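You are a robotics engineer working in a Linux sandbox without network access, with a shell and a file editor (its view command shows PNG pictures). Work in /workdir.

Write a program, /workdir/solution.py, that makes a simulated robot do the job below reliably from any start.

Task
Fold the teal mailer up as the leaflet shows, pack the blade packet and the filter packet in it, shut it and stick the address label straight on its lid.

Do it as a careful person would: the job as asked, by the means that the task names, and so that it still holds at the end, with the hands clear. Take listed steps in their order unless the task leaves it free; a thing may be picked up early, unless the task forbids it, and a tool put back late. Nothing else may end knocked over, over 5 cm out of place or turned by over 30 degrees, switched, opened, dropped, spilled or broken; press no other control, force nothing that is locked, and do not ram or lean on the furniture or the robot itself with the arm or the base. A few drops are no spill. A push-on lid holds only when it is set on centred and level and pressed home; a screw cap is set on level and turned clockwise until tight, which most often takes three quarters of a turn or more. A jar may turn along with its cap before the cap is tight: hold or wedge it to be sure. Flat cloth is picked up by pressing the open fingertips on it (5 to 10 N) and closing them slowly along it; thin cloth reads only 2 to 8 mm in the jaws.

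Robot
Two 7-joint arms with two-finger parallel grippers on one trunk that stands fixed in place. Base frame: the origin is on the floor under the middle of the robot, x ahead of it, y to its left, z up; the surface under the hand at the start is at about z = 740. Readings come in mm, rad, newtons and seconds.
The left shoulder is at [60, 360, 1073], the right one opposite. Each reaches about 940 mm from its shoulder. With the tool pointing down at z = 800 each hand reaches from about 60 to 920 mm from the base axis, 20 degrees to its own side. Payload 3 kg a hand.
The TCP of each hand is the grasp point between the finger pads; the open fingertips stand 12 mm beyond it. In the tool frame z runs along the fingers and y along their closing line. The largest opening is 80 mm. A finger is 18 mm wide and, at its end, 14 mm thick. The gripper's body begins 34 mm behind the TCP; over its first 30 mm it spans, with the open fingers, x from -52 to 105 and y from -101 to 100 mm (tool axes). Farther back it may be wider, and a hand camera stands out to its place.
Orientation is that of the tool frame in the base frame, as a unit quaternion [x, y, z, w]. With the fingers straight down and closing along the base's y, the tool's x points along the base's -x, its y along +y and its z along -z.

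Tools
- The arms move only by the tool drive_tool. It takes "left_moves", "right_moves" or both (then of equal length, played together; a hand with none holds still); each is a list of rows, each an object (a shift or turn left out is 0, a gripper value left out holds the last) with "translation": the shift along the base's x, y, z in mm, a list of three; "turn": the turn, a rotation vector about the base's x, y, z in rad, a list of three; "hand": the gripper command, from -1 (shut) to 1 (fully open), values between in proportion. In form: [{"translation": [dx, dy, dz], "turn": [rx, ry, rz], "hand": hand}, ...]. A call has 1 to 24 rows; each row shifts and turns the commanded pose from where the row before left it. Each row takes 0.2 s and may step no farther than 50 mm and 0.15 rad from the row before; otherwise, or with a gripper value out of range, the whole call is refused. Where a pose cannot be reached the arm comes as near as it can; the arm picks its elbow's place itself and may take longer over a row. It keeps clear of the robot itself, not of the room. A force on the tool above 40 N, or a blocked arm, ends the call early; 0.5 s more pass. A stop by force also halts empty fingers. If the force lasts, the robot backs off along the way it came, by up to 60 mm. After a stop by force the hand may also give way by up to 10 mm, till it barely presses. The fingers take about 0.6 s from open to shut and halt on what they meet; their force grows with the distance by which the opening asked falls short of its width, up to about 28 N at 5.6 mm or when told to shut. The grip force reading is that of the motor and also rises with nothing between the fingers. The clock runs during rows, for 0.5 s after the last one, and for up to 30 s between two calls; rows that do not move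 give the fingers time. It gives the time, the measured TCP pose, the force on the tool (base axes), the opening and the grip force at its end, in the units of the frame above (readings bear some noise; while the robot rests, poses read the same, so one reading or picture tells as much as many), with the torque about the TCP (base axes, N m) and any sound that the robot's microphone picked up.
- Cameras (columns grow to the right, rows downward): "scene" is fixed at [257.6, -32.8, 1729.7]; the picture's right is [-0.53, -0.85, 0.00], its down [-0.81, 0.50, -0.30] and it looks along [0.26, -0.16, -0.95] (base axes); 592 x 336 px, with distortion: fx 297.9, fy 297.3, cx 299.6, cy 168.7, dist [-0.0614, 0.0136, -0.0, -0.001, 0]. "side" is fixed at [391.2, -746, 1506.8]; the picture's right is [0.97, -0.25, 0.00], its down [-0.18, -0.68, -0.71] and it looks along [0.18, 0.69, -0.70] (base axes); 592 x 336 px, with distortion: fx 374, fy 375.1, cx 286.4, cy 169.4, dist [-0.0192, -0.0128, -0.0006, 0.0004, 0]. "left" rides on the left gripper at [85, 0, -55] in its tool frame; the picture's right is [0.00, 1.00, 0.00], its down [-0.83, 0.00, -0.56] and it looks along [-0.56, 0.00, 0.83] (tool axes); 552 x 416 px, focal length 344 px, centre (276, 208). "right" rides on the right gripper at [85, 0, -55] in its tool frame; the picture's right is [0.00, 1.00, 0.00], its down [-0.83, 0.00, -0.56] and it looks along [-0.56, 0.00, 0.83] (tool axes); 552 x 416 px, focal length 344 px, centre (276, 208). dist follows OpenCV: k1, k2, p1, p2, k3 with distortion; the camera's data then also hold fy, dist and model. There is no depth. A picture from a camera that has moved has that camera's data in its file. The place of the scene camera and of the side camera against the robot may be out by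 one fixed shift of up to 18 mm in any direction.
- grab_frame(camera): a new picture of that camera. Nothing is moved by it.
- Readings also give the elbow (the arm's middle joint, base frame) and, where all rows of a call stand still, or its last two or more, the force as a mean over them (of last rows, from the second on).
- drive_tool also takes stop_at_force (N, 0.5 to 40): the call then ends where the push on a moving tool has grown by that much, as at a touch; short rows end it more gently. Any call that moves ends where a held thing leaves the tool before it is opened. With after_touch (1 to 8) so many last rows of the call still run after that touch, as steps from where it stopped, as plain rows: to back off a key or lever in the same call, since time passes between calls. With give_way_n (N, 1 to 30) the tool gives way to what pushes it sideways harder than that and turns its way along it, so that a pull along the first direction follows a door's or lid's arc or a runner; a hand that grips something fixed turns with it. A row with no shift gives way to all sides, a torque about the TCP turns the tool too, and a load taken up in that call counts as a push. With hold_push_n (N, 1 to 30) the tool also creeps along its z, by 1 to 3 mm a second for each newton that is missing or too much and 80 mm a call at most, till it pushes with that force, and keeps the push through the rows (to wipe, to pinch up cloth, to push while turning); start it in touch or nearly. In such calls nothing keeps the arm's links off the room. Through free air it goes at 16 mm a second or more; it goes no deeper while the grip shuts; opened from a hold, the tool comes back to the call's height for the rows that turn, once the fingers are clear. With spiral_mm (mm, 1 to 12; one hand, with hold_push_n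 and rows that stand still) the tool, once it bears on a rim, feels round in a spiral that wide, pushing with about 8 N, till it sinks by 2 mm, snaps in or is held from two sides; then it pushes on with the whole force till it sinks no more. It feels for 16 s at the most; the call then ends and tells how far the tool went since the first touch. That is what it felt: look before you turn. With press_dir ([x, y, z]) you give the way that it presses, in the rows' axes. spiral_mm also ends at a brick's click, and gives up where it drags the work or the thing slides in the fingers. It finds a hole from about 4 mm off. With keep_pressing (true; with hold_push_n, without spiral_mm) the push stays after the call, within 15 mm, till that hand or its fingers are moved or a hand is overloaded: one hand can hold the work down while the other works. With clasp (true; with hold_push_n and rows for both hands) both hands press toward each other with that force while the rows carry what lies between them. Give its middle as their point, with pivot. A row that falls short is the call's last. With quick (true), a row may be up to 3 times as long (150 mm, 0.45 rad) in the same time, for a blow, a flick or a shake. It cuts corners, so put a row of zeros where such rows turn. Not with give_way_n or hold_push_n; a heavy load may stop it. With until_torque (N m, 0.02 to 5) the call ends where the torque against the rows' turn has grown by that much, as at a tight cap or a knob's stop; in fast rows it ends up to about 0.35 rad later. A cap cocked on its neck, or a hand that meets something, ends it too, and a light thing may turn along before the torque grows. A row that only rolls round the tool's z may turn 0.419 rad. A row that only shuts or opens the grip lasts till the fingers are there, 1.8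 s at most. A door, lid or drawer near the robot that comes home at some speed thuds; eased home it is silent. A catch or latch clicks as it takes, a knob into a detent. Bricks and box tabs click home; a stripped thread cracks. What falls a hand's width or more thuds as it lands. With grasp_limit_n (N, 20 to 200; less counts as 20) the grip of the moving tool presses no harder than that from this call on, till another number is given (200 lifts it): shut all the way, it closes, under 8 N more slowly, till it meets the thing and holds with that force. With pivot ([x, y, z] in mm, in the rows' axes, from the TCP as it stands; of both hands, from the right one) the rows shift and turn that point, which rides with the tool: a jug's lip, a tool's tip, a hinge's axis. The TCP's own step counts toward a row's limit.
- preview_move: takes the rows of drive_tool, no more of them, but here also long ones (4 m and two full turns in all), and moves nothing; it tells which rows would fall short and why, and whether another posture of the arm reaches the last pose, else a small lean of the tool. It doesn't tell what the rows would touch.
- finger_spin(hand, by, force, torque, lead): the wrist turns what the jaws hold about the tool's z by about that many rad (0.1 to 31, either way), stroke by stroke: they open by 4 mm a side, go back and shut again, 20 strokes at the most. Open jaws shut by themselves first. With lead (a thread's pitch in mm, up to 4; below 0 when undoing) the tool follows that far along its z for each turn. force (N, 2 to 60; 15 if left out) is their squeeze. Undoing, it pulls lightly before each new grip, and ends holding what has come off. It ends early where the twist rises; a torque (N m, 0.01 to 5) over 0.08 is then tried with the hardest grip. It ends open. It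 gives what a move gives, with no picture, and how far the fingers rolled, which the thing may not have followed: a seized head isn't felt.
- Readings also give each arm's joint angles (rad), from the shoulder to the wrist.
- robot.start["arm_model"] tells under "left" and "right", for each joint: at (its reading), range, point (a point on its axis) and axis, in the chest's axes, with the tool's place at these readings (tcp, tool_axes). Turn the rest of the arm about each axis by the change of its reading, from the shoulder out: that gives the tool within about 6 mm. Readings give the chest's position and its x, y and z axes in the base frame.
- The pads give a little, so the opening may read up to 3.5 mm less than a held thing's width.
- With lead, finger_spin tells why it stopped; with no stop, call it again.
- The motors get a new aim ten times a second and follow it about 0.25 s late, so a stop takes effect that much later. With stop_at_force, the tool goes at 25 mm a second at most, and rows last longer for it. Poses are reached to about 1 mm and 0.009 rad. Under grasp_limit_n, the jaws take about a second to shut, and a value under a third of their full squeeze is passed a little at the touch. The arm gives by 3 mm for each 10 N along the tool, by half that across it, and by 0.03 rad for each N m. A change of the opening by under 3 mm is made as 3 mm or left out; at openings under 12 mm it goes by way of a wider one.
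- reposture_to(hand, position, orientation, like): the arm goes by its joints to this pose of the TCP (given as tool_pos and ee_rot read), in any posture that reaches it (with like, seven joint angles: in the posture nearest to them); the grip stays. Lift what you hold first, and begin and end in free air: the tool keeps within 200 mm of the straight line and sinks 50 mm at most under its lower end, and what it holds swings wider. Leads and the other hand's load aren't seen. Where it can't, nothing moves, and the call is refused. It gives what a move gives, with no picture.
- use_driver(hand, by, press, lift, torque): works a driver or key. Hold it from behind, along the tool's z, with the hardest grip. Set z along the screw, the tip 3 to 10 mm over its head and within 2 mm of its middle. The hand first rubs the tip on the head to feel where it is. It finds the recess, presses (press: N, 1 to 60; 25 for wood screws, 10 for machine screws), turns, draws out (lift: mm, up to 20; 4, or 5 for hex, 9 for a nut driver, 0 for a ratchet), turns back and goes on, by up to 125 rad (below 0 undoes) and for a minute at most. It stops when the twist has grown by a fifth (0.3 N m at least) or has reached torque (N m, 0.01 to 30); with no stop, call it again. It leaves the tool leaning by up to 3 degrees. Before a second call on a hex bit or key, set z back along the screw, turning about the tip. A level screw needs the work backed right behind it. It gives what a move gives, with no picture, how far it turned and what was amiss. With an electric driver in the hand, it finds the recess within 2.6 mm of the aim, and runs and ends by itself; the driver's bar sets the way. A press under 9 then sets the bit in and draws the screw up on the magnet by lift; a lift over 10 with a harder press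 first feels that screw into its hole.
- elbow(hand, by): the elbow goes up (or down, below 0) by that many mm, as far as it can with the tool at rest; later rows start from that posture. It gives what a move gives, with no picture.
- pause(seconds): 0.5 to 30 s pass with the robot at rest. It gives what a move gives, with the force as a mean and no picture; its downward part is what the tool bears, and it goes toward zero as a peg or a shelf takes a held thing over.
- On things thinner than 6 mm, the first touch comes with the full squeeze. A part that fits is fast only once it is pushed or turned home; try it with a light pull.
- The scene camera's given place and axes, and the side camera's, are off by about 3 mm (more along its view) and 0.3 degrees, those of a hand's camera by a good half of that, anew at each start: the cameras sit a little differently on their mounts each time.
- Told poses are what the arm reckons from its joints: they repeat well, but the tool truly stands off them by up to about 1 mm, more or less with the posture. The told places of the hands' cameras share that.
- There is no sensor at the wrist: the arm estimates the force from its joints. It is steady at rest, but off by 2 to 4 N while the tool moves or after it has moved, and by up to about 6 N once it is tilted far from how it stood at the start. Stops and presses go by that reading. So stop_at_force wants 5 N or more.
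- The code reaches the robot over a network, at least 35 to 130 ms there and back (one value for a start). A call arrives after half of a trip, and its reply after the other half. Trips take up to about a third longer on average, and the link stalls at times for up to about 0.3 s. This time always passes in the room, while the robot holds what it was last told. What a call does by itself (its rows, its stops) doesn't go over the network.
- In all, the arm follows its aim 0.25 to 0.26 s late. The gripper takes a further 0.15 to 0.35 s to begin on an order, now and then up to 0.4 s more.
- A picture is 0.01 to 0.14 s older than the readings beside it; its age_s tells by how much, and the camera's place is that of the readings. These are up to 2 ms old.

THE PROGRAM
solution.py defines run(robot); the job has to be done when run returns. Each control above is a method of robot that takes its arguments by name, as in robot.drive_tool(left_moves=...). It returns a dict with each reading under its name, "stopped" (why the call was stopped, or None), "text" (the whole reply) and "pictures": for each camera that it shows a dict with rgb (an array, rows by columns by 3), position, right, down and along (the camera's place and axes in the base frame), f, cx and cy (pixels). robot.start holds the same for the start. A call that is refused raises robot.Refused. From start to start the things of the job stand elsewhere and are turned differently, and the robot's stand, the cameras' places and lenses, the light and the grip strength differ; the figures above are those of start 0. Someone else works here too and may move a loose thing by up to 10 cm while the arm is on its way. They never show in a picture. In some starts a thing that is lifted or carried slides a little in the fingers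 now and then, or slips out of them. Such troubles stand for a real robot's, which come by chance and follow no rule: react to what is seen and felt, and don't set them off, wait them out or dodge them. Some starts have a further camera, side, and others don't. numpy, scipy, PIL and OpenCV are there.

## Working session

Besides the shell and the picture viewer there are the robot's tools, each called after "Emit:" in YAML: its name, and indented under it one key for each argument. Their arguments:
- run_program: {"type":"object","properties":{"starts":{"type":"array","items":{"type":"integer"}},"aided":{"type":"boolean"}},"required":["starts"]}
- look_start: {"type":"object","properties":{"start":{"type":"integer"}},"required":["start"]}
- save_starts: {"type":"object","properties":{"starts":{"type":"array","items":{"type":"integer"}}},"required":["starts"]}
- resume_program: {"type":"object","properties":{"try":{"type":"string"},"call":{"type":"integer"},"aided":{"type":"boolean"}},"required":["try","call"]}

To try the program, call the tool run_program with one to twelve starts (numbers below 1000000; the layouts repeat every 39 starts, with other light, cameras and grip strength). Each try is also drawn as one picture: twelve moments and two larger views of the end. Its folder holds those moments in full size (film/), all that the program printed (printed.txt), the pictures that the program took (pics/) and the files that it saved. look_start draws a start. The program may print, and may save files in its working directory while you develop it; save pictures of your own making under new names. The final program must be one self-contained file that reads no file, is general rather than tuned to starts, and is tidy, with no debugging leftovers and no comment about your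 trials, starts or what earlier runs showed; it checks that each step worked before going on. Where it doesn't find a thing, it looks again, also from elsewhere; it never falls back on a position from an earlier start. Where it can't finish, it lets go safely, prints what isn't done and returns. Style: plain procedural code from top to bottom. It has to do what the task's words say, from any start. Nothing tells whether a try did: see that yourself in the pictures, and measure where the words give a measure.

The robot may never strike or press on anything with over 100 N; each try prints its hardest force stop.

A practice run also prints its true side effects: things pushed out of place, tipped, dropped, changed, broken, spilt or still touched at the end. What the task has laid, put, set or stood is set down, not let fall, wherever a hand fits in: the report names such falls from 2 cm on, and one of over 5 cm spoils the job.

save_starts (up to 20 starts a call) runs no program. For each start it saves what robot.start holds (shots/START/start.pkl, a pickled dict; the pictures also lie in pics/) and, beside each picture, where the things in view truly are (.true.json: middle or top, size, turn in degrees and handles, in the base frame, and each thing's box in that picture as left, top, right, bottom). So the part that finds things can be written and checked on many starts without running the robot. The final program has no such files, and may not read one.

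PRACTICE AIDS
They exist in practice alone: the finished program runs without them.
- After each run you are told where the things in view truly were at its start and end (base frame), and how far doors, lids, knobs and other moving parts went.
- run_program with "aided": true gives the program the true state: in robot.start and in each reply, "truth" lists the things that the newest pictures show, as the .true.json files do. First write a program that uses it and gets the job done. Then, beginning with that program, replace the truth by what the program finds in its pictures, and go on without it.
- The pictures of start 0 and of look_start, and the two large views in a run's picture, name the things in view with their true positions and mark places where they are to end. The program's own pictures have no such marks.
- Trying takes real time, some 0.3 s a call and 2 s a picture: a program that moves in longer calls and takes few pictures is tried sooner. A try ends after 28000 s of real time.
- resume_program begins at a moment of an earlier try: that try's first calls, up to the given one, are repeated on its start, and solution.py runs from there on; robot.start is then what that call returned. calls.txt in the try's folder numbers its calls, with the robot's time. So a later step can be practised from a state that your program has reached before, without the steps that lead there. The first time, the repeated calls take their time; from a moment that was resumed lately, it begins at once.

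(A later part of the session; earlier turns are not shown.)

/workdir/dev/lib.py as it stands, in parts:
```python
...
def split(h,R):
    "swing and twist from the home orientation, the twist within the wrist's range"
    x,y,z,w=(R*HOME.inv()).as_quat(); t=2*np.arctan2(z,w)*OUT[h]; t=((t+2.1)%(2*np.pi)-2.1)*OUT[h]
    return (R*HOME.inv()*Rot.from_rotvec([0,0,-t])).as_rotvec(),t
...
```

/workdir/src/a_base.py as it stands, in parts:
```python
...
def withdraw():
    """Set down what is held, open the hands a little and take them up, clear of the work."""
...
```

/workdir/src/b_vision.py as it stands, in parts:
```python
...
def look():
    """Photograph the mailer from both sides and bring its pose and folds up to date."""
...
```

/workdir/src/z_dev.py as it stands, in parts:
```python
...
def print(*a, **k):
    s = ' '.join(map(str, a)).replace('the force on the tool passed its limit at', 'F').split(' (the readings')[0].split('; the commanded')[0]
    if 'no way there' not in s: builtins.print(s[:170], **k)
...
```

```bash
cd /workdir; sed -n 1,425p src/c_steps.py
```

```text
# ---------------------------------------------------------------- moving the mailer

def mid_lane(yaw):
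    """The pose at which the flat blank, turned to this yaw, lies in the middle of the free part of the table."""
    corners = placed(vec(0, 0, yaw), [corner for *_, outline in PANELS.values() for corner in outline])
    middle = (corners.min(0) + corners.max(0)) / 2
    return vec(S['edge'] + 188 - middle[0], S['lane'] - middle[1], yaw)


def route(goal, turn):
    """The poses through which the mailer goes to the goal while it turns by so much."""
    yaw = S['pose']['mailer'][2]
    if abs(turn) < 10:
        return [goal]
    return [mid_lane(yaw + k * turn) for k in np.linspace(0, 1, int(abs(turn) / 12) + 2)] + [goal]


def riding(hand, poses, lift=0):
    """The waypoints that keep a hand in its place on the mailer as that goes through these poses."""
    p, R, way = tip(hand), attitude(hand), []
    for pose in poses:
        use_frame(pose)
        way.append(at(p + raised(lift), R))
    use_frame(S['pose']['mailer'])
    return way


def now_at(pose):
    S['pose']['mailer'] = vec(*pose)
    use_frame(pose)


def feeder_rim():
    corners = placed(S['pose']['feeder'], [(-60, 59), (-60, -59), (-25, -83), (25, -83), (60, -59), (60, 59)])
    return np.concatenate([np.linspace(a, b, 20) for a, b in zip(corners, np.roll(corners, 1, 0))])


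def feeder_reach(x0, x1):
    """The largest y that the feeder and its label take up between these two x."""
    x, y = feeder_rim().T
    return max(y[(x > x0) & (x < x1)], default=-1000)


def room_for_caging():
    u, v, _ = np.array([to_frame(vec(x, y, TABLE)) for x, y in feeder_rim()]).T
    u, v = u * side('right'), np.abs(v - 125)
    return not ((u < 250) & (v < 35) | (u < 168) & (v < 118)).any()


def skim(hands):
    """Feel for the table with the fingertips and leave them just clear of it, lower than the card's top."""
    def height(hand):
        return tip(hand)[2] + attitude(hand).apply(finger_points())[:, 2].min()

    move({hand: shifted(hand, raised(-2 - height(hand))) for hand in hands}, step=0.8, rest=2)
    take_aim(hands)
    S['pressing'].update(hands)
    if max(map(height, hands)) > 2.2:
        raise Trouble('a finger has come down on the card')
    level = {hand: tip(hand) + raised(1.4) for hand in hands}
    move({hand: shifted(hand, raised(5)) for hand in hands}, rest=1)
    move({hand: at(level[hand], attitude(hand)) for hand in hands}, step=0.8)


def nudge_from_feeder():
    """Push the flat blank away from the feeder by the end of a back ear, with the hand leaning clear of the feeder."""
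    s = side('right')
    R = tool(0, 30, 180, s)
    stand_by('left', *to_base((0, 60, 0))[:2], 380)
    arrive('right', vec(s * 152, 72, 110), R, 0, NUDGING, out=0)
    check_still_there()
    move({'right': at(vec(s * 152, 72, 7), R)}, step=20)
    skim(['right'])
    move({'right': shifted('right', (-s * 68, 0, 0))}, step=8)
    move({'right': [shifted('right', (s * 3, 0, 5)), shifted('right', raised(100))]})
    now_at((*to_base((-s * 60, 0, 0))[:2], S['pose']['mailer'][2]))


def push_flat(goal):
    """Cage the flat blank between fingertips in the notches behind its back ears, and slide it."""
    R = {hand: tool(0, s=side(hand)) for hand in HANDS}

    def in_notches(u, v, z):
        return {hand: at(vec(side(hand) * u, v, z), R[hand], 0) for hand in HANDS}

    for hand in HANDS:
        repose(hand, in_notches(160, 125, 220)[hand], CAGING)
    move(in_notches(132, 125, 110))
    check_still_there()
    move(in_notches(132, 125, 4), step=20, rest=1)
    skim(HANDS)
    move({hand: at(vec(side(hand) * 122, 121.5, tip(hand)[2]), R[hand]) for hand in HANDS}, step=5)
    slack = 1.5 if goal[2] < 0 else 4.5
    poses = route(goal + (18, 0, 0), wrap(goal[2] - S['pose']['mailer'][2])) + [goal - (slack, 0, 0)]
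    move({hand: riding(hand, poses) for hand in HANDS}, step=7, turn=0.05)
    now_at(goal)
    move({hand: [shifted(hand, (side(hand) * 4, 0, 3)), shifted(hand, (side(hand) * 4, 0, 100))] for hand in HANDS})


def carry(hand, goal, lift=12, turn=0):
    """Lift the pinched mailer a little and set it down at the goal."""
    way = [shifted(hand, raised(lift))] + riding(hand, route(goal, turn), lift)
    move({hand: way}, step=15, turn=0.09, rest=2)
    now_at(goal)
    move({hand: shifted(hand, raised(-lift))}, step=6, rest=2)
    check_card(hand)


def turn_round(hand, panel, goal):
    """Turn the mailer end for end by its raised front wall or tuck flap."""
    s = side(hand)
    spot = (-s * 40, -91) if panel == 'front' else (-s * 30, 247)
    lean, posture = (20, TURNING) if S['edge'] < 440 else (6, TURNING_FAR)
    slope = 90 - S['folds']['front'] if panel == 'front' else S['folds']['tuck'] - 90
    pinch(hand, on_panel(panel, S['folds'], spot), about_u(slope) * tool(180, lean, 0, s), posture, out=0)
    way = -OUTWARD[hand]
    carry(hand, goal, 20, way * ((goal[2] - S['pose']['mailer'][2]) * way % 360))
    let_go(hand)


def pinch_front(hand, u):
    s, fold = side(hand), S['folds']['front']
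    p = on_panel('front', S['folds'], (s * u, -88))
    pinch(hand, p, about_u(90 - fold) * tool(0, 26, 0, s), PINCHING_WALL)


def pinch_tuck(hand, u, lean, posture):
    s, fold = side(hand), S['folds']['tuck']
    pinch(hand, on_panel('tuck', {'tuck': fold}, (s * u, 240)), about_u(fold - 90) * tool(0, lean, 0, s), posture)


def nearer_hand():
    return 'left' if S['lane'] > 0 else 'right'


def bring(x, y, yaw, within=(5, 12, 3)):
    """Have the mailer at this pose, by whatever handle it offers so far."""
    def miss():
        dx, dy, turn = vec(x, y, yaw) - S['pose']['mailer']
        return vec(dx, dy, wrap(turn))

    aim = vec(x, y, yaw)
    for _ in range(6):
        before = np.abs(miss())
        if (before <= within).all():
            return
        handle = 'front' if S['folds']['front'] > 60 else 'tuck' if S['folds']['tuck'] > 60 else None
        if handle is None:
            push_flat(aim) if room_for_caging() else nudge_from_feeder()
        elif before[2] > 90:
            turn_round(nearer_hand(), handle, aim)
        else:
            pinch_front('left', 45) if handle == 'front' else pinch_tuck('left', 20, 20, PINCHING_TUCK)
            carry('left', aim)
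            let_go('left')
        look()
        if max(*before, *np.abs(miss())) < 20:
            aim = aim + 0.7 * miss()
    if (np.abs(miss()) > within).any():
        raise Trouble('the mailer does not go where it is put')


# ---------------------------------------------------------------- folding

def bring_over_edge(panel, within=(3, 12, 3)):
    """Have the front wall or the tuck flap overhang the table's edge, and leave room before the robot's stand."""
    end = S['edge'] - min(26, S['edge'] - STAND - 82)
    bring(*((end + 110.3, S['lane'], -90) if panel == 'front' else (end + 267.7, S['lane'], 90)), within)


def fold_at_edge(panel):
    """Fold the front wall or the tuck flap up from below, where it overhangs the table's edge."""
    bring_over_edge(panel)
    holder = nearer_hand()
    hand = OTHER[holder]
    e, hold, end, most = (-1, 28, -110.3, 137) if panel == 'front' else (1, 146.6, 267.7, 176)
    u, R = 32 * side(hand), tool(-90 * e, 44, 90 * e)
    low = R if S['edge'] > STAND + 125 else tool(-90 * e, 32, 90 * e)

    def under(fold):
        turned = low if fold < 10 else R
        return touching(panel, {panel: fold}, (u, end - e * np.interp(fold, (0, 25), (5, 11))), turned), turned

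    def sweep(folds, step):
        move({hand: [at(*under(fold)) for fold in folds]}, step, rest=2)

    entry = under(0)[0] + (0, 4 * e, 0)
    arrive(hand, entry + low.apply([0, 0, -110]), low, 0, UNDER_EDGE)
    hold_down(holder, (12 * side(holder), hold), tool(90 * e, 42, -90 * e), 80, 24, HOLDING_FAR)
    S['hoped'] = {panel: 92, ('front ear', 1): -29, ('front ear', -1): -29} if panel == 'front' else {panel: 104}
    move({hand: at(entry, low)}, step=12)
    sweep(np.linspace(0, 60, 9), 8)
    sweep(np.linspace(60, most, 13), 10)
    if panel == 'front':
        sweep((145, 152, 159, 163), 2.5)
    dwell(16)
    sweep(np.linspace(max(most, 150), 80 if panel == 'front' else 93, 11), 10)
    move({hand: [shifted(hand, (0, 25 * e, 10)), shifted(hand, (40 * side(hand), 40 * e, 120))],
          holder: [shifted(holder, raised(30)), shifted(holder, raised(120))]})
    look()


def fold_wing(hand):
    """Lift the lid by its tuck flap, get a finger under the wing, lay the lid down again and fold the wing."""
    bring_over_edge('tuck', (12, 14, 5))
    s, holder = side(hand), OTHER[hand]
    wing, R = ('wing', s), tool(180, 46, 0, s)

    def sweep(first, last, step):
        folds = np.linspace(first, last, 8)
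        spots = [(s * 114, np.interp(fold, (40, 90), (180, 166))) for fold in folds]
        move({hand: [at(touching(wing, {wing: fold}, spot, R), R) for fold, spot in zip(folds, spots)]}, step)

    arrive(hand, vec(s * 190, 150, 140), tool(180, 30, 0, s), 0, HOOKING, out=20)
    pinch_tuck(holder, 20, 20, PINCHING_TUCK)
    flat = swung(holder, (0, 216.6, CARD / 2), about_u(8))
    move({holder: shifted(holder, raised(45)), hand: at(vec(s * 160, 180, 60), R)}, step=15)
    move({hand: [at(vec(s * 150, 180, 10), R), at(vec(s * 111, 180, 10), R)]}, step=12)
    move({holder: flat}, step=5)
    press(holder, 14, keep=True)
    S['hoped'] = {wing: 93}
    sweep(45, 100, 12)
    sweep(100, 156, 12)
    dwell(12)
    sweep(156, 90, 15)
    move({hand: [shifted(hand, (s * 20, 0, 10)), shifted(hand, (s * 50, 0, 100))]})
    let_go(holder)
    look()


def fold_back_wall():
    """Tip the lid over the table's edge, then push it up into a tent, so the back wall folds and the lid lies back."""
    overhang = 35
    pinch_tuck('left', 15, 22, LIFTING_TUCK)
    carry('left', vec(S['edge'] + 112 + overhang, S['lane'], 90), 6)
    hold_down('right', (6 * side('right'), -27), tool(-90, 18, -175), 0, 25, HOLDING_BASE)
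    offset, R = tip('left') - vec(0, 216.6, CARD / 2), attitude('left')

    def tent(back, slope, wrist):
        crease = on_panel('lid', {'back': back, 'lid': slope - back}, (0, 216.6))
        return at(crease + about_u(wrist).apply(offset), about_u(wrist) * R)

    def on_edge(back):
        a = np.radians(back)
        return -np.degrees(np.arctan2(58 * np.sin(a), 58 + overhang - 58 * np.cos(a)))

    seesaw = [tent(back, on_edge(back), wrist) for back, wrist in ((4, -4), (8, -8), (12, -12), (16, -15), (20, -17))]
    S['hoped'] = {'back': 73, 'lid': -78}
    move_pressing({'left': seesaw}, 7, step=2)
    move({'left': [tent(30, -30, -20), tent(45, -30, -22), tent(60, -27, -24)]}, step=4, rest=1)
    move({'left': [tent(80, -21, -24), tent(100, -12, -22), tent(120, -3, -18), tent(139, 5, -14)]}, step=8)
    dwell(15)
    move({'left': [tent(120, 2, -10), tent(100, 0, -5), tent(80, 2, 0)]}, step=10, rest=2)
    let_go('left')
    move({'right': shifted('right', raised(110))}, step=25)
    look()


def bring_for_side(room):
    """Have the mailer near the middle, with so much room between its centre and the feeder."""
    x = min(550, S['edge'] + 235)
    bring(x, max(-40, feeder_reach(x - 70, x + 130) + 262, feeder_reach(x - 30, x + 45) + room), 90, (12, 15, 4))


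def fold_back_ear(hand):
    s = side(hand)
    ear = ('back ear', s)

    def holding(fold, back=86):
        Rp, tp = panel_frames({'back': back, ear: fold})[ear]
        return tp + Rp @ vec(s * 114, 94, 0), pointing(Rp @ vec(-s * 0.2, -1, 0), Rp @ vec(s, 0, 0))

    start = S['folds'][ear]
    (p, R), (leaning, _) = holding(start), holding(start, S['folds']['back'])
    arrive(hand, leaning + raised(80), R, 56, PINCHING_EAR)
    move({hand: [at(leaning, R), at(vec(*p[:2], leaning[2]), R, 14)]}, step=20, rest=3)
    move({hand: at(p, R, 0)}, rest=4)
    check_card(hand)
    S['hoped'][ear] = 78
    move({hand: [at(*holding(fold)) for fold in np.linspace(start, 135, 10)[1:]]}, rest=2)
    dwell(4)
    move({hand: [at(*holding(fold)) for fold in (120, 105, 90, 80)]})
    S['folds'][ear] = S['hoped'].pop(ear)
    grip(hand, 24)
    move({hand: shifted(hand, raised(70))})


def fold_front_ear(hand):
    s = side(hand)
    ear, R = ('front ear', s), tool(-90, 10, 0, s)
    folds = [-40] + list(range(-25, 141, 15)) + [152]
    way = [touching(ear, {'front': S['folds']['front'], ear: fold}, (s * 122, -87), R, 5 * (fold == -40))
           for fold in folds]
    move({hand: at(way[0] + raised(80), R, 0)})
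    move({hand: at(way[0], R)}, step=25)
    S['hoped'][ear] = 85
    move({hand: [at(p, R) for p in way[1:]]}, step=12, rest=2)
    dwell(3)
    move({hand: [at(p, R) for p in way[-2:6:-1]] + [at(way[7] + (s * 4, 0, 70), R)]}, step=20)


def fold_ears(hand):
    bring_for_side(240)
    s, holder = side(hand), OTHER[hand]
    pinch_front(holder, 56 if hand == 'left' else 52)
    press(holder, 10, keep=True)
    if S['folds']['back ear', s] < 55:
        fold_back_ear(hand)
    if S['folds']['front ear', s] < 55:
        fold_front_ear(hand)
    let_go(holder)
    look()


def pinch_back_upright(hand):
    s = side(hand)

    def holding(fold):
        return on_panel('back', {'back': fold}, (s * 83, 90)), about_u(max(fold - 90, -14)) * tool(0, 32, 0, s)

    pinch(hand, *holding(min(S['folds']['back'] + 3, 89)), PINCHING_WALL, 40, out=20)
    move({hand: at(*holding(89))}, step=4, rest=1)


def raise_flap(hand, pivot):
    """Tip the mailer with the holding hand, get a finger under the side flap, set it down and push the flap up."""
    s, holder = side(hand), OTHER[hand]

    def corner(u, z, lean):
        k = np.radians(lean)
        return at(vec(s * (u + 14 * np.cos(k)), -8, z - 14 * np.sin(k)), tool(-90, lean, 0, s), 0)

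    def arc(radius, fold, lean):
        return corner(88 + radius * np.cos(np.radians(fold)), radius * np.sin(np.radians(fold)), lean)

    repose(hand, corner(240, 210, 41), ROLLING)
    move({hand: corner(225, 125, 41)})
    flat = shifted(holder)
    tilt = np.degrees((120 if pivot > 100 else 108) / (pivot + 208))
    move({holder: swung(holder, (-s * pivot, 0, 0), about((0, -s, 0), tilt)), hand: corner(222, 66, 41)}, step=12)
    move({hand: arc(107, 38, 41)}, step=12)
    move({holder: flat}, step=5)
    press(holder, 8, keep=True)
    move({hand: [arc(104, fold, 41 * (90 - fold) / 52) for fold in np.linspace(46, 90, 6)]}, step=12)


def astride_wall(hand, u, z, gap, lean=0):
    s = side(hand)
    return at(vec(s * u, -8, z), tool(-90, lean, 0, s), gap)


def catch_flap(hand):
    """Get astride a flap that is already curled: the lower finger pushes it up while the other passes over it."""
    arrive(hand, vec(side(hand) * 120, -8, 130), tool(-90, 35, 0, side(hand)), 80, ROLLING)
    move({hand: [astride_wall(hand, 120, 58, 80, 35), astride_wall(hand, 60, 58, 80, 35)]}, step=10)
    move({hand: [astride_wall(hand, 65, 52, 60, 15), astride_wall(hand, 75, 52, 42)]}, step=5, turn=0.06)


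def roll_flap(hand):
    """Roll the upright flap over the ears."""
    move({hand: [astride_wall(hand, *place) for place in ((91, 98, 10), (82, 85, 26), (77, 68, 42))]}, step=6)


def squeeze_wall(hand):
    """Squeeze the rolled wall shut; the hand rises with the inner wall as its tabs ride over the base."""
    for z in (23, 26, 29, 32):
        tolerating('left the tool', move, {hand: astride_wall(hand, 84.5, z, 0)}, rest=3)
        if reading(hand, 'finger_gap') < 10.5:
            break
    if reading(hand, 'finger_gap') < 5:
        raise Trouble('the side wall is not between the fingers')


def press_tabs(hand):
    """Bend the inner wall down and press the double wall home, until both of its tabs have clicked into their slots."""
    S['clicks'] = 0
    move({hand: [astride_wall(hand, *place) for place in ((77, 50, 42), (79, 36, 34), (82, 28, 26))]}, step=5)
    move({hand: astride_wall(hand, 82, 22, 26)}, step=3, rest=2)
    tolerating('left the tool', move, {hand: astride_wall(hand, 82, 22, 16)}, rest=3)
    for again in range(4):
        squeeze_wall(hand)
        for gap, newtons in ((13, 12), (7, 20), (14, 22 + 2 * again)):
            tolerating('left the tool', grip, hand, gap)
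            tolerating('left the tool', press, hand, newtons)
        if S['clicks'] >= 2:
            break
    S['latched'][hand] = S['clicks'] >= 2
    move({hand: shifted(hand, raised(4), 24)}, rest=3)
    move({hand: shifted(hand, raised(80))})


def fold_side(hand):
    bring_for_side(395 if hand == 'right' else 240)
    s, holder = side(hand), OTHER[hand]
    first = not side_locked(holder)
    if first:
        pinch_back_upright(holder)
    else:
        pinch_front(holder, 52)
    press(holder, 8 if first else 10, keep=True)
    S['hoped'] = {(name, s): 90 for name in ('outer', 'top', 'inner')} | {'back': 89}
    if S['folds']['top', s] > 28:
        catch_flap(hand)
    else:
        raise_flap(hand, 208 if first else 88)
        roll_flap(hand)
    press_tabs(hand)
    let_go(holder)
    look()
    if side_locked(hand):
        square = [(name, s) for name in ('outer', 'top', 'inner', 'front ear', 'back ear')]
        S['folds'].update(dict.fromkeys(square if first else square + ['front', 'back'], 90))


def side_locked(hand):
    return locked(S['folds'], side(hand))


def ears_in(hand):
    return side_locked(hand) or min(S['folds'][name, side(hand)] for name in ('front ear', 'back ear')) > 55


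# ---------------------------------------------------------------- packing
```

```bash
cd /workdir; ls runs/076_start789 runs/076_start789/film runs/076_start781/film; cat runs/076_start781/printed.txt; sed -n 425,570p src/c_steps.py
```

```text
runs/076_start781/film:
00_0s.png
01_39s.png
02_74s.png
03_114s.png
04_169s.png
05_256s.png
06_375s.png
07_528s.png
08_729s.png
09_853s.png
10_998s.png
11_1136s.png

runs/076_start789:
calls.txt
film
film.png
pics
printed.txt
solution.py

runs/076_start789/film:
00_0s.png
01_25s.png
02_54s.png
03_80s.png
04_104s.png
05_133s.png
06_200s.png
07_264s.png
08_348s.png
09_444s.png
10_578s.png
11_690s.png
The mailer is folded, packed, shut and labelled.

def on_packet(hold, pose, height=0, gap=None):
    """The left hand's waypoint for this hold on a packet that is so high over this pose."""
    use_frame(pose)
    return at(hold['spot'] + raised(height), tool(hold['turn'], *hold['lean']), gap)


def travel(hold, pose, height, gap=None, step=35):
    """Take the left hand over a pose, turning it the way that its wrist allows."""
    (p0, R0), goal = S['aim']['left'], on_packet(hold, pose, height, gap)
    x, y, _ = R0.apply([1, 0, 0])
    turn = camera_azimuth(pose, hold) - (wrap(np.degrees(np.arctan2(y, x)) - 135) + 135)
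    move({'left': [((p0 + goal[0]) / 2, about_z(turn / 2) * R0, gap), goal]}, step=step)


def come_over(name, ways):
    """Bring the open left hand down over a packet, following it in the hand's pictures; gives the hold to use."""
    stand_by('left', *S['pose'][name][:2], 0)
    for _ in range(4):
        planned = S['pose'][name]
        hold, room = best_hold(ways, planned, surroundings(name))
        if room < 0 < hold['gap']:
            raise Trouble(f'there is no room for the hand at the {name} packet')
        for height in (125, 45):
            travel(hold, S['pose'][name], height, 80)
            try:
                read_packet(name, [photograph('left')], S['pose'][name], 110)
            except Trouble:
                if height == 45 and S['pose'][name] is planned:
                    raise
            if np.abs(S['pose'][name] - planned).max() > 12:
                move({'left': shifted('left', raised(125 - height))})
                break
        else:
            move({'left': on_packet(hold, S['pose'][name], 24, hold['gap'])}, step=15, rest=3)
            return hold
    raise Trouble(f'the {name} packet does not lie still')


def leave_packet(name, pose):
    S['pose'][name] = pose
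    move({'left': shifted('left', raised(115))}, step=30)
    grip('left', 80)
    try:
        read_packet(name, [photograph('left')], pose, 60)
    except Trouble:
        look_for_packet(name)


def drag_clear(name):
    """Draw a packet out of a tight place with the fingertips on its top."""
    hold = come_over(name, drags())
    spot = roomier_spot(name, hold)
    move({'left': on_packet(hold, S['pose'][name], 3)}, step=8)
    press('left', 6, 6)
    move_pressing({'left': on_packet(hold, spot, tip('left')[2] - hold['spot'][2])}, 6, step=6)
    leave_packet(name, spot)


def check_packet_held():
    if not holds_packet():
        raise Trouble('the packet is not in the fingers')


def take_packet(name, plain):
    hold = come_over(name, holds(name, plain))
    move({'left': on_packet(hold, S['pose'][name])}, stop_at_force=12)
    grip('left', 0, 4)
    check_packet_held()
    move({'left': shifted('left', raised(26))}, step=15)
    return hold


def set_packet_down(hold, pose, height):
    check_packet_held()
    lower_onto('left', on_packet(hold, pose, height))
    grip('left', reading('left', 'finger_gap') + 8, 4)


def easy_to_take(name, plain):
    """Whether there is room to grip a packet; a plain grip is one that also fits into the mailer."""
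    return best_hold(holds(name, plain), S['pose'][name], surroundings(name))[1] > 4


def out_of_lane(name):
    return at_pose(S['pose'][name], packet_points(name, 0))[:, 1].min() > S['lane'] + 234


def lies_handy(name):
    """Whether a packet is out of the mailer's way and can be taken up for packing."""
    return out_of_lane(name) and easy_to_take(name, True)


def move_aside(name):
    """Lay a packet on bare table beside the lane."""
    if not easy_to_take(name, False):
        drag_clear(name)
    hold = take_packet(name, False)
    spot = free_spot(name, hold)
    travel(hold, spot, 28)
    set_packet_down(hold, spot, 0.5)
    leave_packet(name, spot)


def bring_for_packing():
    x = min(535, S['edge'] + 215)
    bring(x, max(-40, feeder_reach(x - 100, x + 200) + 170), 90, (15, 20, 6))


def pack(name):
    """Lay the blade packet along the back wall, or the filter packet in front of it."""
    bring_for_packing()
    if not easy_to_take(name, True):
        move_aside(name)
    hold = take_packet(name, True)
    use_frame(S['pose']['mailer'])
    yaw = S['pose']['mailer'][2] - hold['turn'] + (0 if name == 'blade' else 90)
    spots = [(175, -10), (0, 2), (0, 28)] if name == 'blade' else [(150, -20), (0, -14), (0, -14)]
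    beside, inside, in_place = (vec(*to_base((u, v, 0))[:2], yaw) for u, v in spots)
    height = 50 if S['pose'][name][1] > beside[1] else 130
    if height > 50:
        move({'left': on_packet(hold, S['pose'][name], height)})
    travel(hold, beside, height)
    move({'left': [on_packet(hold, beside, 90), on_packet(hold, inside, 90), on_packet(hold, inside, 36)]}, step=30)
    set_packet_down(hold, inside, 11)
    move({'left': shifted('left', raised(115))}, step=30)
    use_frame(S['pose']['mailer'])
    if name == 'blade':
        R = tool(90)
        move({'left': at(vec(0, -32, 127), R, 40)})
        move({'left': at(vec(0, -32, 45), R)}, step=20)
        move({'left': at(vec(0, -32, 16.5), R)}, stop_at_force=12)
        move({'left': at(vec(0, 2, 16.5), R)}, step=6, rest=1)
        move({'left': [shifted('left', (0, -5, 0)), shifted('left', (0, -5, 120))]}, step=30)
    S['pose'][name] = in_place
    look()
    look_for_packet(name)


def packed(name):
    use_frame(S['pose']['mailer'])
    u, v, _ = np.abs(to_frame(vec(*S['pose'][name][:2], TABLE)))
    return u < 65 and v < 45


# ---------------------------------------------------------------- shutting
```

```bash
cd /workdir; cp solution.py out/final_076.py; cat tools/mkdev tools/mkres tools/L; cat src/z_dev.py; sed -n 150,200p runs/076_start789/calls.txt | tr '\n' ';'; ls runs/076_start781/pics | tail -30
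```

```text
#!/bin/bash
cd /workdir; cat src/{a_base,a_fit,b_vision,c_steps,d_run,z_dev}.py "$@" > solution.py; python -c "import ast;ast.parse(open('solution.py').read())"; wc -l solution.py
#!/usr/bin/env python
"""mkres RUN N: build a solution that goes on from the look recorded at call N of RUN"""
import sys,pickle,base64,zlib,subprocess; sys.path.insert(0,'/workdir/tools')
from recs import *
R=[r for r in recs(sys.argv[1]) if r['kind']=='mailer' and r['n']<=int(sys.argv[2])]; r=R[-1]; print('state of call',r['n'])
extra=sys.argv[3] if len(sys.argv)>3 else ''
open('/tmp/res.py','w').write(f'''
import base64, zlib
def survey(x):
    S.update(pickle.loads(zlib.decompress(base64.b64decode({base64.b64encode(zlib.compress(pickle.dumps(r['S'])))!r})))); S['pressing'] = set(); S.setdefault('latched', dict.fromkeys(HANDS, True)); D['n'] = {sys.argv[2]}
    S['reply'].setdefault('time', 0); S['lane0'] = S['lane']
def choose_lane(): return S['lane0']
def lies_handy(name): return True
{extra}
''')
subprocess.run(['/workdir/tools/mkdev','/tmp/res.py'])
#!/bin/bash
awk -v a=$2 -v b=$3 '$1>=a && $1<=b' /workdir/runs/$1/log.txt | sed 's/ q[-0-9.,]*//g' | cut -c1-${4:-190}

# ================= development layer: logging, truth
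import json, pickle, sys, traceback
D = {'truth': {}, 'now': {}, 'n': 0, 'rec': [], 'log': open('log.txt', 'w'), 'pics': []}
NAMES = {'front': 'front wall', 'back': 'back wall', 'lid': 'lid', 'tuck': 'tuck flap'}
for _s, _n in ((1, 'right'), (-1, 'left')):
    for _k, _v in {'front ear': 'front ear', 'back ear': 'back ear', 'outer': 'outer wall', 'top': 'wall top', 'inner': 'inner wall', 'wing': 'lid wing'}.items(): NAMES[_k, _s] = _n + ' ' + _v
THING = {'blade': 'blade packet', 'filter': 'filter packet', 'feeder': 'label feeder', 'label': 'address label'}
def short(k): return k[:2] if isinstance(k, str) else ''.join(w[0] for w in k[0].split()) + '-+'[k[1] > 0]
def fmt(folds): return ' '.join('%s=%.0f' % (short(k), v) for k, v in folds.items() if abs(v) > 2.5)
def true_folds(tr): return {k: tr['teal mailer ' + n]['now'] for k, n in NAMES.items() if 'teal mailer ' + n in tr}
MIDDLE = {'lid': (0, 164.3), 'front': (0, -82.8), 'back': (0, 83.2), 'tuck': (0, 242.2)}
for _s in (1, -1): MIDDLE.update({('front ear', _s): (_s * 108.6, -81.8), ('back ear', _s): (_s * 108.6, 81.7), ('outer', _s): (_s * 117.6, 0), ('top', _s): (_s * 149.9, 0), ('inner', _s): (_s * 181.7, 0), ('wing', _s): (_s * 98.2, 165.1)})
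def true_pose(tr):
    folds = {**true_folds(D['truth']), **true_folds(tr)}; fr = panel_frames(folds); P, Q = [], []
    for k, n in NAMES.items():
        t = tr.get('teal mailer ' + n)
        if t: P.append((fr[k][1] + fr[k][0] @ vec(*MIDDLE[k], 0))[:2]); Q.append(t['centre'][:2])
    if len(P) < 2: return None
    P, Q = np.array(P, float), np.array(Q, float); p, q = (P - P.mean(0)) @ (1, 1j), (Q - Q.mean(0)) @ (1, 1j)
    a = np.angle((q * p.conj()).sum()); c = Q.mean(0) @ (1, 1j) - np.exp(1j * a) * (P.mean(0) @ (1, 1j))
    return vec(c.real, c.imag, np.degrees(a))
def true_thing(name):
    t = D['truth'].get(THING[name]); return t and vec(*t['centre'][:2], t['yaw'])
import builtins
def log(*a): builtins.print(*a, file=D['log'], flush=True)
_call = call
def call(control, **k):
    st = [f for f in traceback.extract_stack() if f.name not in ('call', 'move', 'move_pressing', '<module>', 'run', 'ensure', '<listcomp>')]
    where = '/'.join('%s' % f.name for f in st[-2:]) + ':%d' % st[-1].lineno; D['n'] += 1
    try: r = _call(control, **k)
    except Trouble as t: log(D['n'], where, 'REFUSED', t); raise
    if 'truth' in r: D['now'] = {t['name']: t for t in r['truth']}; D['truth'].update(D['now'])
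    s = '%d %.0fs %s' % (D['n'], r['time'], where)
    for h in HANDS:
        if h + '_moves' in k or k.get('hand') == h or h in S['pressing']:
            p = to_frame(reading(h, 'tool_pos') + Rot.from_quat(reading(h, 'ee_rot')).apply(FINGERTIP))
            s += ' | %s(%.0f %.0f %.0f) F(%.0f %.0f %.0f) g%.1f' % (h[0], *p, *S['axes'].inv().apply(reading(h, 'ft_force')), reading(h, 'finger_gap'))
            s += ' q' + ','.join('%.1f' % x for x in reading(h, 'joint angles'))
    if 'truth' in r:
        tp = true_pose(D['now']); m = D['now'].get('teal mailer')
        if tp is not None: s += ' | box(%.0f %.0f) y%.0f' % (*to_frame(vec(*tp[:2], 740))[:2], tp[2]) + (' z%.0f t%d' % (m['centre'][2] - 740, m['tilt']) if m else '')
        s += ' | ' + fmt(true_folds(D['now']))
    ex = [l for l in r['text'].split('\n') if 'heard' in l or 'out of reach' in l]
    log(s, r['stopped'] or '', *ex)
    if r['stopped'] and 'stop_at_force' not in k or any('reach' in l for l in ex): print('   !', D['n'], where, (r['stopped'] or '')[:60], ' '.join(ex)[-110:])
    return r
_photograph = photograph
def photograph(hand):
    r = S['robot'].grab_frame(camera=hand); D['n'] += 1
    if 'truth' in r: D['now'].update({t['name']: t for t in r['truth']}); D['truth'].update(D['now'])
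    v = {**r['pictures'][hand], 'hand': hand, 'gap': float(reading(hand, 'finger_gap'))}; return {**v, 'balance': colour_balance(v)}
_in_reach = in_reach
def in_reach(*a):
    D['n'] += 1; return _in_reach(*a)
def state(): return pickle.loads(pickle.dumps({k: v for k, v in S.items() if k not in ('robot', 'reply', 'views', 'aim')}))
def record(kind, views, **more):
    pics = [{**v, 'rgb': cv2.imencode('.png', np.ascontiguousarray(v['rgb']))[1]} for v in views]
    with open('rec.pkl', 'ab') as f: pickle.dump({'kind': kind, 'n': D['n'], 'views': pics, 'truth': dict(D['truth']), 'now': dict(D['now']), 'S': state(), **more}, f)
def say(*a): print('%d %.0fs' % (D['n'], S['reply']['time']), *a); log('#', *a)
def off(p, t, period=360): return '' if t is None or p is None else 'e(%.0f %.0f %.0f)' % (*(p - t)[:2], wrap(p[2] - t[2], period))
REAL = {k: v for k, v in globals().items() if k.startswith('read_') or k in ('label_on_lid',)}
def read_blank(views): record('table', views); return REAL['read_blank'](views)
def read_clutter(views):
    REAL['read_clutter'](views); P = S['pose']
    say('edge %.0f' % S['edge'], np.round(P['mailer']), off(P['mailer'], true_pose(D['now'])), 'mount', *np.round(list(S['mount'].values()), 1))
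def read_mailer(views, reach, turn):
    record('mailer', views, reach=reach, turn=turn); old, hoped = S['pose']['mailer'], S['hoped']
    REAL['read_mailer'](views, reach, turn); p = S['pose']['mailer']; tf = true_folds(D['now']); F = S['folds']
    bad = ' '.join('%s:%.0f/%.0f' % (short(k), F[k], v) for k, v in tf.items() if abs(F[k] - v) > 7); tp = true_pose(D['now'])
    e = off(p, tp) if tp is not None and np.abs(wrap(p - tp)).max() > 2.5 else ''
    (say if (tp is not None and np.abs(wrap(p - tp)).max() > 5) or S['match'] < 0.55 or any(abs(F[k] - v) > 16 for k, v in tf.items()) else lambda *a: log('#', *a))(traceback.extract_stack()[-5].name[:12], '(%.0f %.0f %.0f)' % tuple(p), e, '' if S['match'] > 0.75 else 'm%.2f' % S['match'], fmt({k: v for k, v in F.items() if abs(v - D.get('shown', {}).get(k, 0)) > 9}), bad)
    D['shown'] = dict(F)
def read_packet(name, views, guess, reach):
    record('packet', views, name=name, guess=guess, reach=reach)
    try: REAL['read_packet'](name, views, guess, reach)
    except Trouble: say(name, 'unseen m%.2f' % S['match']); raise
    p, t = S['pose'][name], true_thing(name); log('#', name, np.round(p), off(p, t, 180), '%.2f' % S['match'])
    if t is not None and np.abs(wrap(p - t, 180)).max() > 8 or S['match'] < 0.7 or np.abs(p - guess)[:2].max() > 10 and reach < 200: say(name, np.round(p), off(p, t, 180), 'm%.2f' % S['match'])
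def read_label(views, guess, reach):
    record('label', views, guess=guess, reach=reach); REAL['read_label'](views, guess, reach); p, t = S['pose']['label'], true_thing('label')
    log('# label', np.round(p), off(p, t), S['match'])
    if t is not None and np.abs(wrap(p - t)).max() > 3.5 or S['match'] < 0.7: say('label', np.round(p), off(p, t), 'm%.2f' % S['match'])
def read_held_label(view):
    record('held', [view]); r = REAL['read_held_label'](view); say('held', r if r is None else np.round(r), 'm%.2f' % S['match']); return r
def label_on_lid():
    p = REAL['label_on_lid']()
    if p is not None and D.get('lol') != D['n']: D['lol'] = D['n']; say('on lid', off(p, label_place()), 'm%.2f' % S['match'])
    return p

import builtins
def print(*a, **k):
    s = ' '.join(map(str, a)).replace('the force on the tool passed its limit at', 'F').split(' (the readings')[0].split('; the commanded')[0]
    if 'no way there' not in s: builtins.print(s[:170], **k)
_run = run
def run(robot):
    try: _run(robot)
    except Exception as e: print('CRASH', repr(e), [(f.name, f.lineno) for f in traceback.extract_tb(e.__traceback__)][-4:])
150 340.5 s drive_tool;151 342.6 s drive_tool;152 345.0 s drive_tool;153 347.6 s drive_tool;154 349.0 s drive_tool;155 351.2 s drive_tool;156 353.4 s drive_tool;157 366.0 s pause;158 368.3 s drive_tool;159 369.6 s drive_tool;160 371.4 s drive_tool;161 372.6 s drive_tool;162 373.8 s drive_tool;163 377.6 s reposture_to;164 381.6 s reposture_to;165 383.6 s drive_tool;166 383.7 s grab_frame;167 383.8 s grab_frame;168 392.4 s reposture_to;169 393.5 s drive_tool;170 395.1 s drive_tool;171 397.1 s drive_tool;172 400.1 s drive_tool;173 401.5 s drive_tool;174 405.1 s reposture_to;175 406.3 s drive_tool;176 407.4 s drive_tool;177 409.2 s drive_tool;178 411.0 s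 drive_tool;179 415.0 s drive_tool;180 416.2 s drive_tool;181 418.0 s drive_tool;182 419.6 s drive_tool;183 420.8 s drive_tool;184 422.3 s drive_tool;185 425.1 s drive_tool;186 430.2 s reposture_to;187 433.5 s reposture_to;188 435.6 s drive_tool;189 435.7 s grab_frame;190 435.8 s grab_frame;191 444.1 s reposture_to;192 444.9 s reposture_to;193 446.3 s drive_tool;194 446.3 s grab_frame;195 446.4 s grab_frame;196 451.9 s reposture_to;197 453.0 s drive_tool;198 454.6 s drive_tool;199 457.0 s drive_tool;200 458.4 s drive_tool;453_right.json
453_right.png
466_left.json
466_left.png
467_right.json
467_right.png
470_left.json
470_left.png
472_left.json
472_left.png
487_left.json
487_left.png
488_right.json
488_right.png
524_left.json
524_left.png
525_right.json
525_right.png
528_right.json
528_right.png
541_left.json
541_left.png
555_left.json
555_left.png
556_right.json
556_right.png
601_left.json
601_left.png
602_right.json
602_right.png
```

View /workdir/runs/076_start781/film.png

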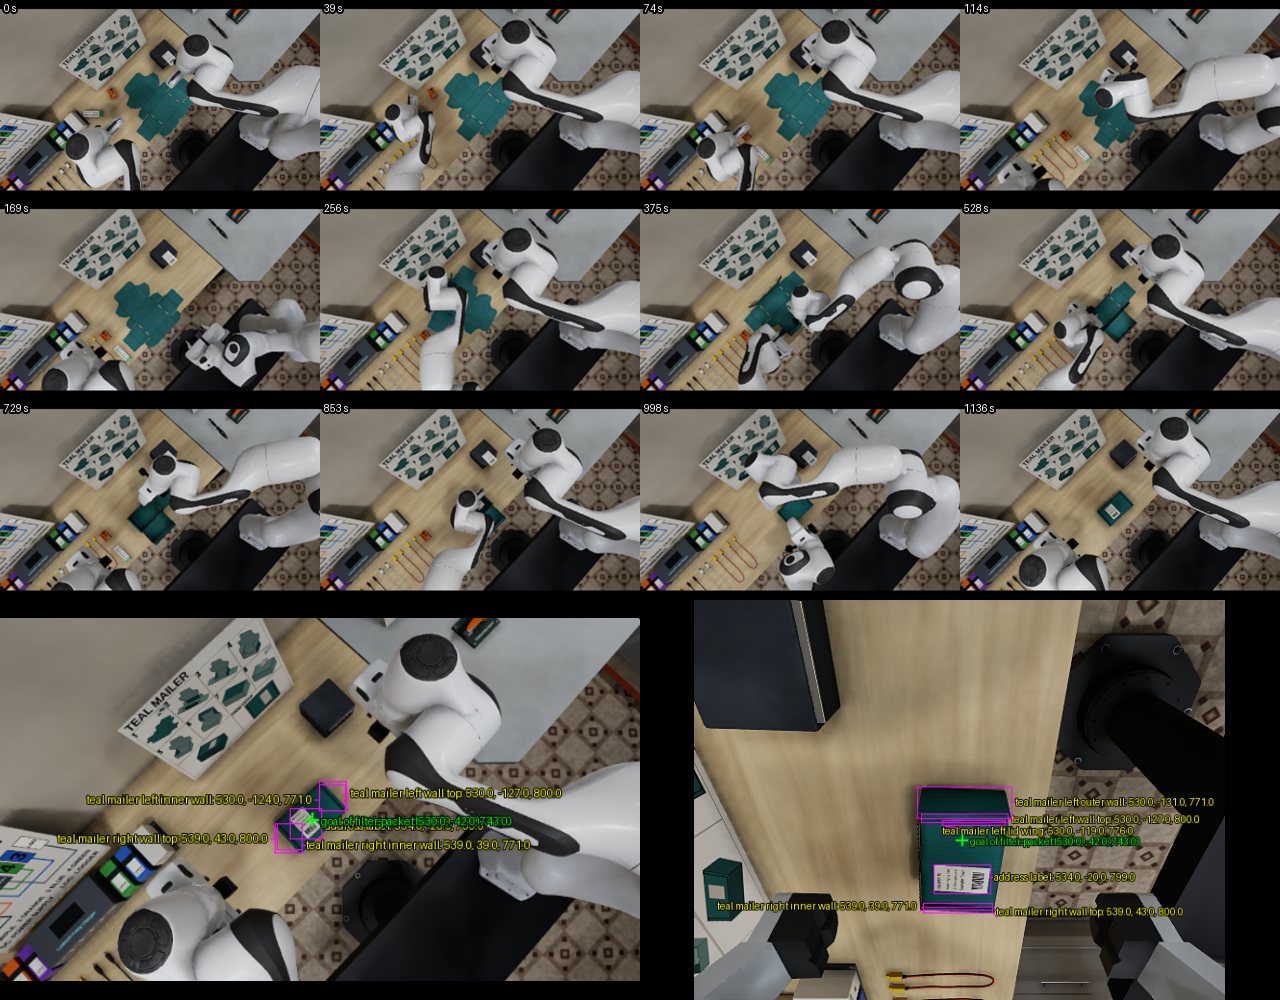

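```bash
cd /workdir; python - <<'E'
import cv2,glob,numpy as np
fs=sorted(glob.glob('runs/076_start781/pics/*.png'))
fs=[f for f in fs if 445<=int(f.split('/')[-1][:3])<=490]
print(fs)
ims=[cv2.imread(f) for f in fs][-6:]
for im,f in zip(ims,fs[-6:]): cv2.putText(im,f.split('/')[-1],(5,20),0,0.6,(0,255,255),2)
cv2.imwrite('out/v.png',np.vstack([np.hstack(ims[:3]),np.hstack(ims[3:6])]))
E
tools/mkdev
```

```text
['runs/076_start781/pics/452_left.png', 'runs/076_start781/pics/453_right.png', 'runs/076_start781/pics/466_left.png', 'runs/076_start781/pics/467_right.png', 'runs/076_start781/pics/470_left.png', 'runs/076_start781/pics/472_left.png', 'runs/076_start781/pics/487_left.png', 'runs/076_start781/pics/488_right.png']
1919 solution.py
```

View /workdir/out/v.png

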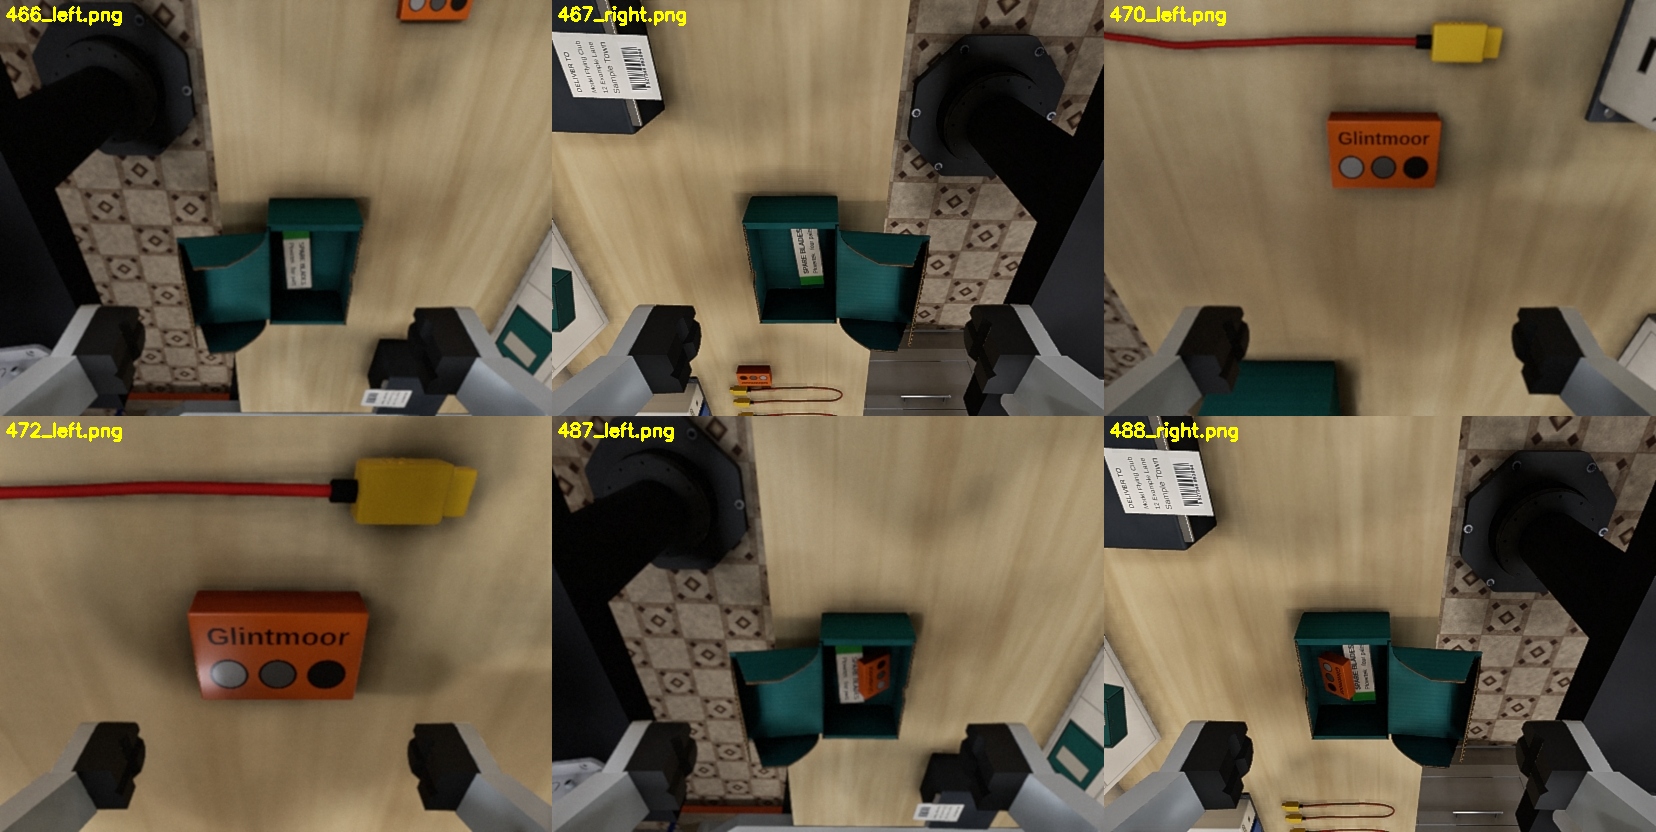

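```bash
cd /workdir; cat > /tmp/stop.py <<'E'

def fold_ears(hand): raise SystemExit
_run2 = run
def run(robot):
    try: _run2(robot)
    except SystemExit: print('test end')
_fbw = fold_back_wall
def fold_back_wall():
    try: _fbw()
    except Trouble as t:
        print('FBW', t); withdraw(); look(); raise SystemExit
E
tools/mkdev /tmp/stop.py; grep -h "blade" runs/07[0-5]_*/log.txt | tail -30
```

```text
1930 solution.py
# blade [614. 217.  -0.] e(-1 1 -0) 0.83
# blade [509. -34. -91.] e(3 9 -1) 0.68
# blade [509. -34. -91.] e(3 9 -1) m0.68
# blade [545. 205. -26.] e(-4 -0 -0) 1.00
# blade [548. 205. -26.] e(-1 -0 -0) 0.92
# blade [548. 204. -26.] e(-1 -1 -0) 0.95
# blade [387. 203.  -0.] e(-2 1 -0) 0.90
# blade [387. 202.  -0.] e(-2 0 -0) 0.89
# blade [388. 202.  -0.] e(-1 0 -0) 0.97
# blade [500. -38. -91.] e(0 3 0) 0.91
# blade [529. 209. -75.] e(-3 -3 -0) 0.92
# blade [531. 211. -75.] e(-1 -1 -0) 0.95
# blade [531. 210. -75.] e(-1 -2 -0) 0.90
# blade [537. 204.   0.] e(-1 1 0) 0.80
# blade [537. 204.   0.] e(-1 1 0) 0.71
# blade [537. 204.   0.] e(-1 1 0) 0.91
# blade [506. -49. -89.] e(-0 -6 1) 0.89
# blade [710. 122.  71.] e(2 -1 -0) 0.77
# blade [709. 124.  71.] e(1 1 -0) 0.91
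# blade [709. 122.  71.] e(1 -1 -0) 0.99
# blade [436. 246. 180.] e(-2 -1 0) 0.90
# blade [436. 246. 180.] e(-2 -1 0) 0.89
# blade [454. 196. 180.] e(-0 -2 -0) 0.78
# blade [454. 196. 180.] e(-0 -2 -0) m0.78
# blade [460. 173. 181.] e(-1 -2 -0) 0.89
# blade [460. 173. 181.] e(-1 -2 -0) m0.89
# blade [460. 174. 181.] e(-1 -1 0) 0.91
# blade [461. 173. 181.] e(-0 -2 -0) 0.93
# blade [507. -38.  91.] e(2 4 1) 0.92
# blade [488. 326.  -0.] e(-3 -4 -0) 1.00
```

Emit:
run_program:
  starts: [789]
  aided: true

```text
start 789: the program ran to its end; ended at 528 s after 250 calls; force stops 1, the hardest at 40 N; side effects: none; picture: runs/077_start789/film.png
truly, at the start (base frame, mm): teal mailer middle [422.0, -48.0, 741.0], turned -100.0 degrees; blade packet middle [518.0, 233.0, 748.0], turned -61.0 degrees; teal mailer inside top [426.0, -49.0, 743.0], turned -100.0 degrees; filter packet middle [640.0, 225.0, 748.0], turned 93.0 degrees; address label middle [580.0, -327.0, 815.0], turned -100.0 degrees; teal mailer right back ear middle [483.0, -170.0, 741.0], turned to 0.0 degrees (shut 90.0, open 0.0); teal mailer right lid wing middle [567.0, -174.0, 741.0], turned to 0.0 degrees (shut 90.0, open 0.0); teal mailer right wall top middle [395.0, -196.0, 741.0], turned to 0.0 degrees (shut 90.0, open 0.0); teal mailer right inner wall middle [390.0, -227.0, 741.0], turned to 0.0 degrees (shut 90.0, open 0.0); teal mailer right outer wall middle [401.0, -164.0, 741.0], turned to -0.0 degrees (shut 90.0, open 0.0); label feeder middle [624.0, -336.0, 777.0], turned -100.0 degrees; teal mailer back wall middle [504.0, -63.0, 741.0], turned to -0.0 degrees (shut 90.0, open 0.0); teal mailer lid middle [584.0, -78.0, 741.0], turned to -0.0 degrees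 (shut 90.0, open 0.0); teal mailer right front ear middle [322.0, -140.0, 741.0], turned to -0.0 degrees (shut 90.0, open 0.0); teal mailer tuck flap middle [660.0, -92.0, 741.0], turned to -0.0 degrees (shut 90.0, open 0.0); mailer leaflet middle [779.0, -90.0, 885.0], turned -90.0 degrees
truly, at the end (base frame, mm): teal mailer middle [422.0, -13.0, 744.0], turned 90.0 degrees; blade packet middle [339.0, 248.0, 748.0], turned 1.0 degrees; teal mailer inside top [418.0, -13.0, 745.0], turned 90.0 degrees; filter packet middle [529.0, 248.0, 748.0], turned -180.0 degrees; address label middle [580.0, -327.0, 815.0], turned -100.0 degrees; teal mailer right inner wall middle [423.0, 169.0, 744.0], turned to -0.0 degrees (shut 90.0, open 0.0); teal mailer left inner wall middle [421.0, -195.0, 744.0], turned to -0.0 degrees (shut 90.0, open 0.0); teal mailer right front ear middle [490.0, 91.0, 769.0], turned to -34.3 degrees (shut 90.0, open 0.0); teal mailer left front ear middle [488.0, -118.0, 769.0], turned to -32.8 degrees (shut 90.0, open 0.0); teal mailer right wall top middle [423.0, 137.0, 744.0], turned to -0.0 degrees (shut 90.0, open 0.0); teal mailer left wall top middle [421.0, -163.0, 744.0], turned to -0.0 degrees (shut 90.0, open 0.0); teal mailer right outer wall middle [423.0, 105.0, 744.0], turned to 0.2 degrees (shut 90.0, open 0.0); teal mailer left outer wall middle [422.0, -130.0, 744.0], turned to 0.6 degrees (shut 90.0, open 0.0); yellow charging plug middle [524.0, 331.0, 746.0], turned -90.0 degrees; red charging lead middle [403.0, 355.0, 743.0]; teal mailer right back ear middle [341.0, 96.0, 749.0], turned to 0.2 degrees (shut 90.0, open 0.0)
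truly, parts that move: teal mailer right back ear turns from 90 (shut) to 0 (open) degrees: 0 at the start, 0 to 0.2 on the way, 0.2 at the end; teal mailer right lid wing turns from 90 (shut) to 0 (open) degrees: 0 at the start, 0 to 155.4 on the way, 92.6 at the end; teal mailer right wall top turns from 90 (shut) to 0 (open) degrees: 0 at the start, 0 to 0 on the way, -0 at the end; teal mailer right inner wall turns from 90 (shut) to 0 (open) degrees: 0 at the start, 0 to 0 on the way, -0 at the end; teal mailer right outer wall turns from 90 (shut) to 0 (open) degrees: -0 at the start, -0 to 1.2 on the way, 0.2 at the end; teal mailer back wall turns from 90 (shut) to 0 (open) degrees: -0 at the start, -0.1 to 19.6 on the way, 5 at the end; teal mailer lid turns from 90 (shut) to 0 (open) degrees: -0 at the start, -48.9 to 2.6 on the way, -21.4 at the end; teal mailer right front ear turns from 90 (shut) to 0 (open) degrees: -0 at the start, -61.7 to 0.1 on the way, -34.3 at the end
11 17s edge 268 [ 425.  -48. -100.] e(2 -0 -0) mount [-1.5 -0.2] [-0.8  0.8]
   ! 93 fold_at_edge/sweep:1186 stopped in row 3 (right hand): the force on the tool passed  
Trouble with folding the front: stopped in row 3 (right hand): F 40 N
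   ! 240 fold_back_wall/fold_back_wall:1251  as far as the arm can: row 3 (row 3: joint 6 at its end (1 is at the shoulder); short by 3.0 mm and 0.017 rad)
FBW a pose was out of reach
test end
```

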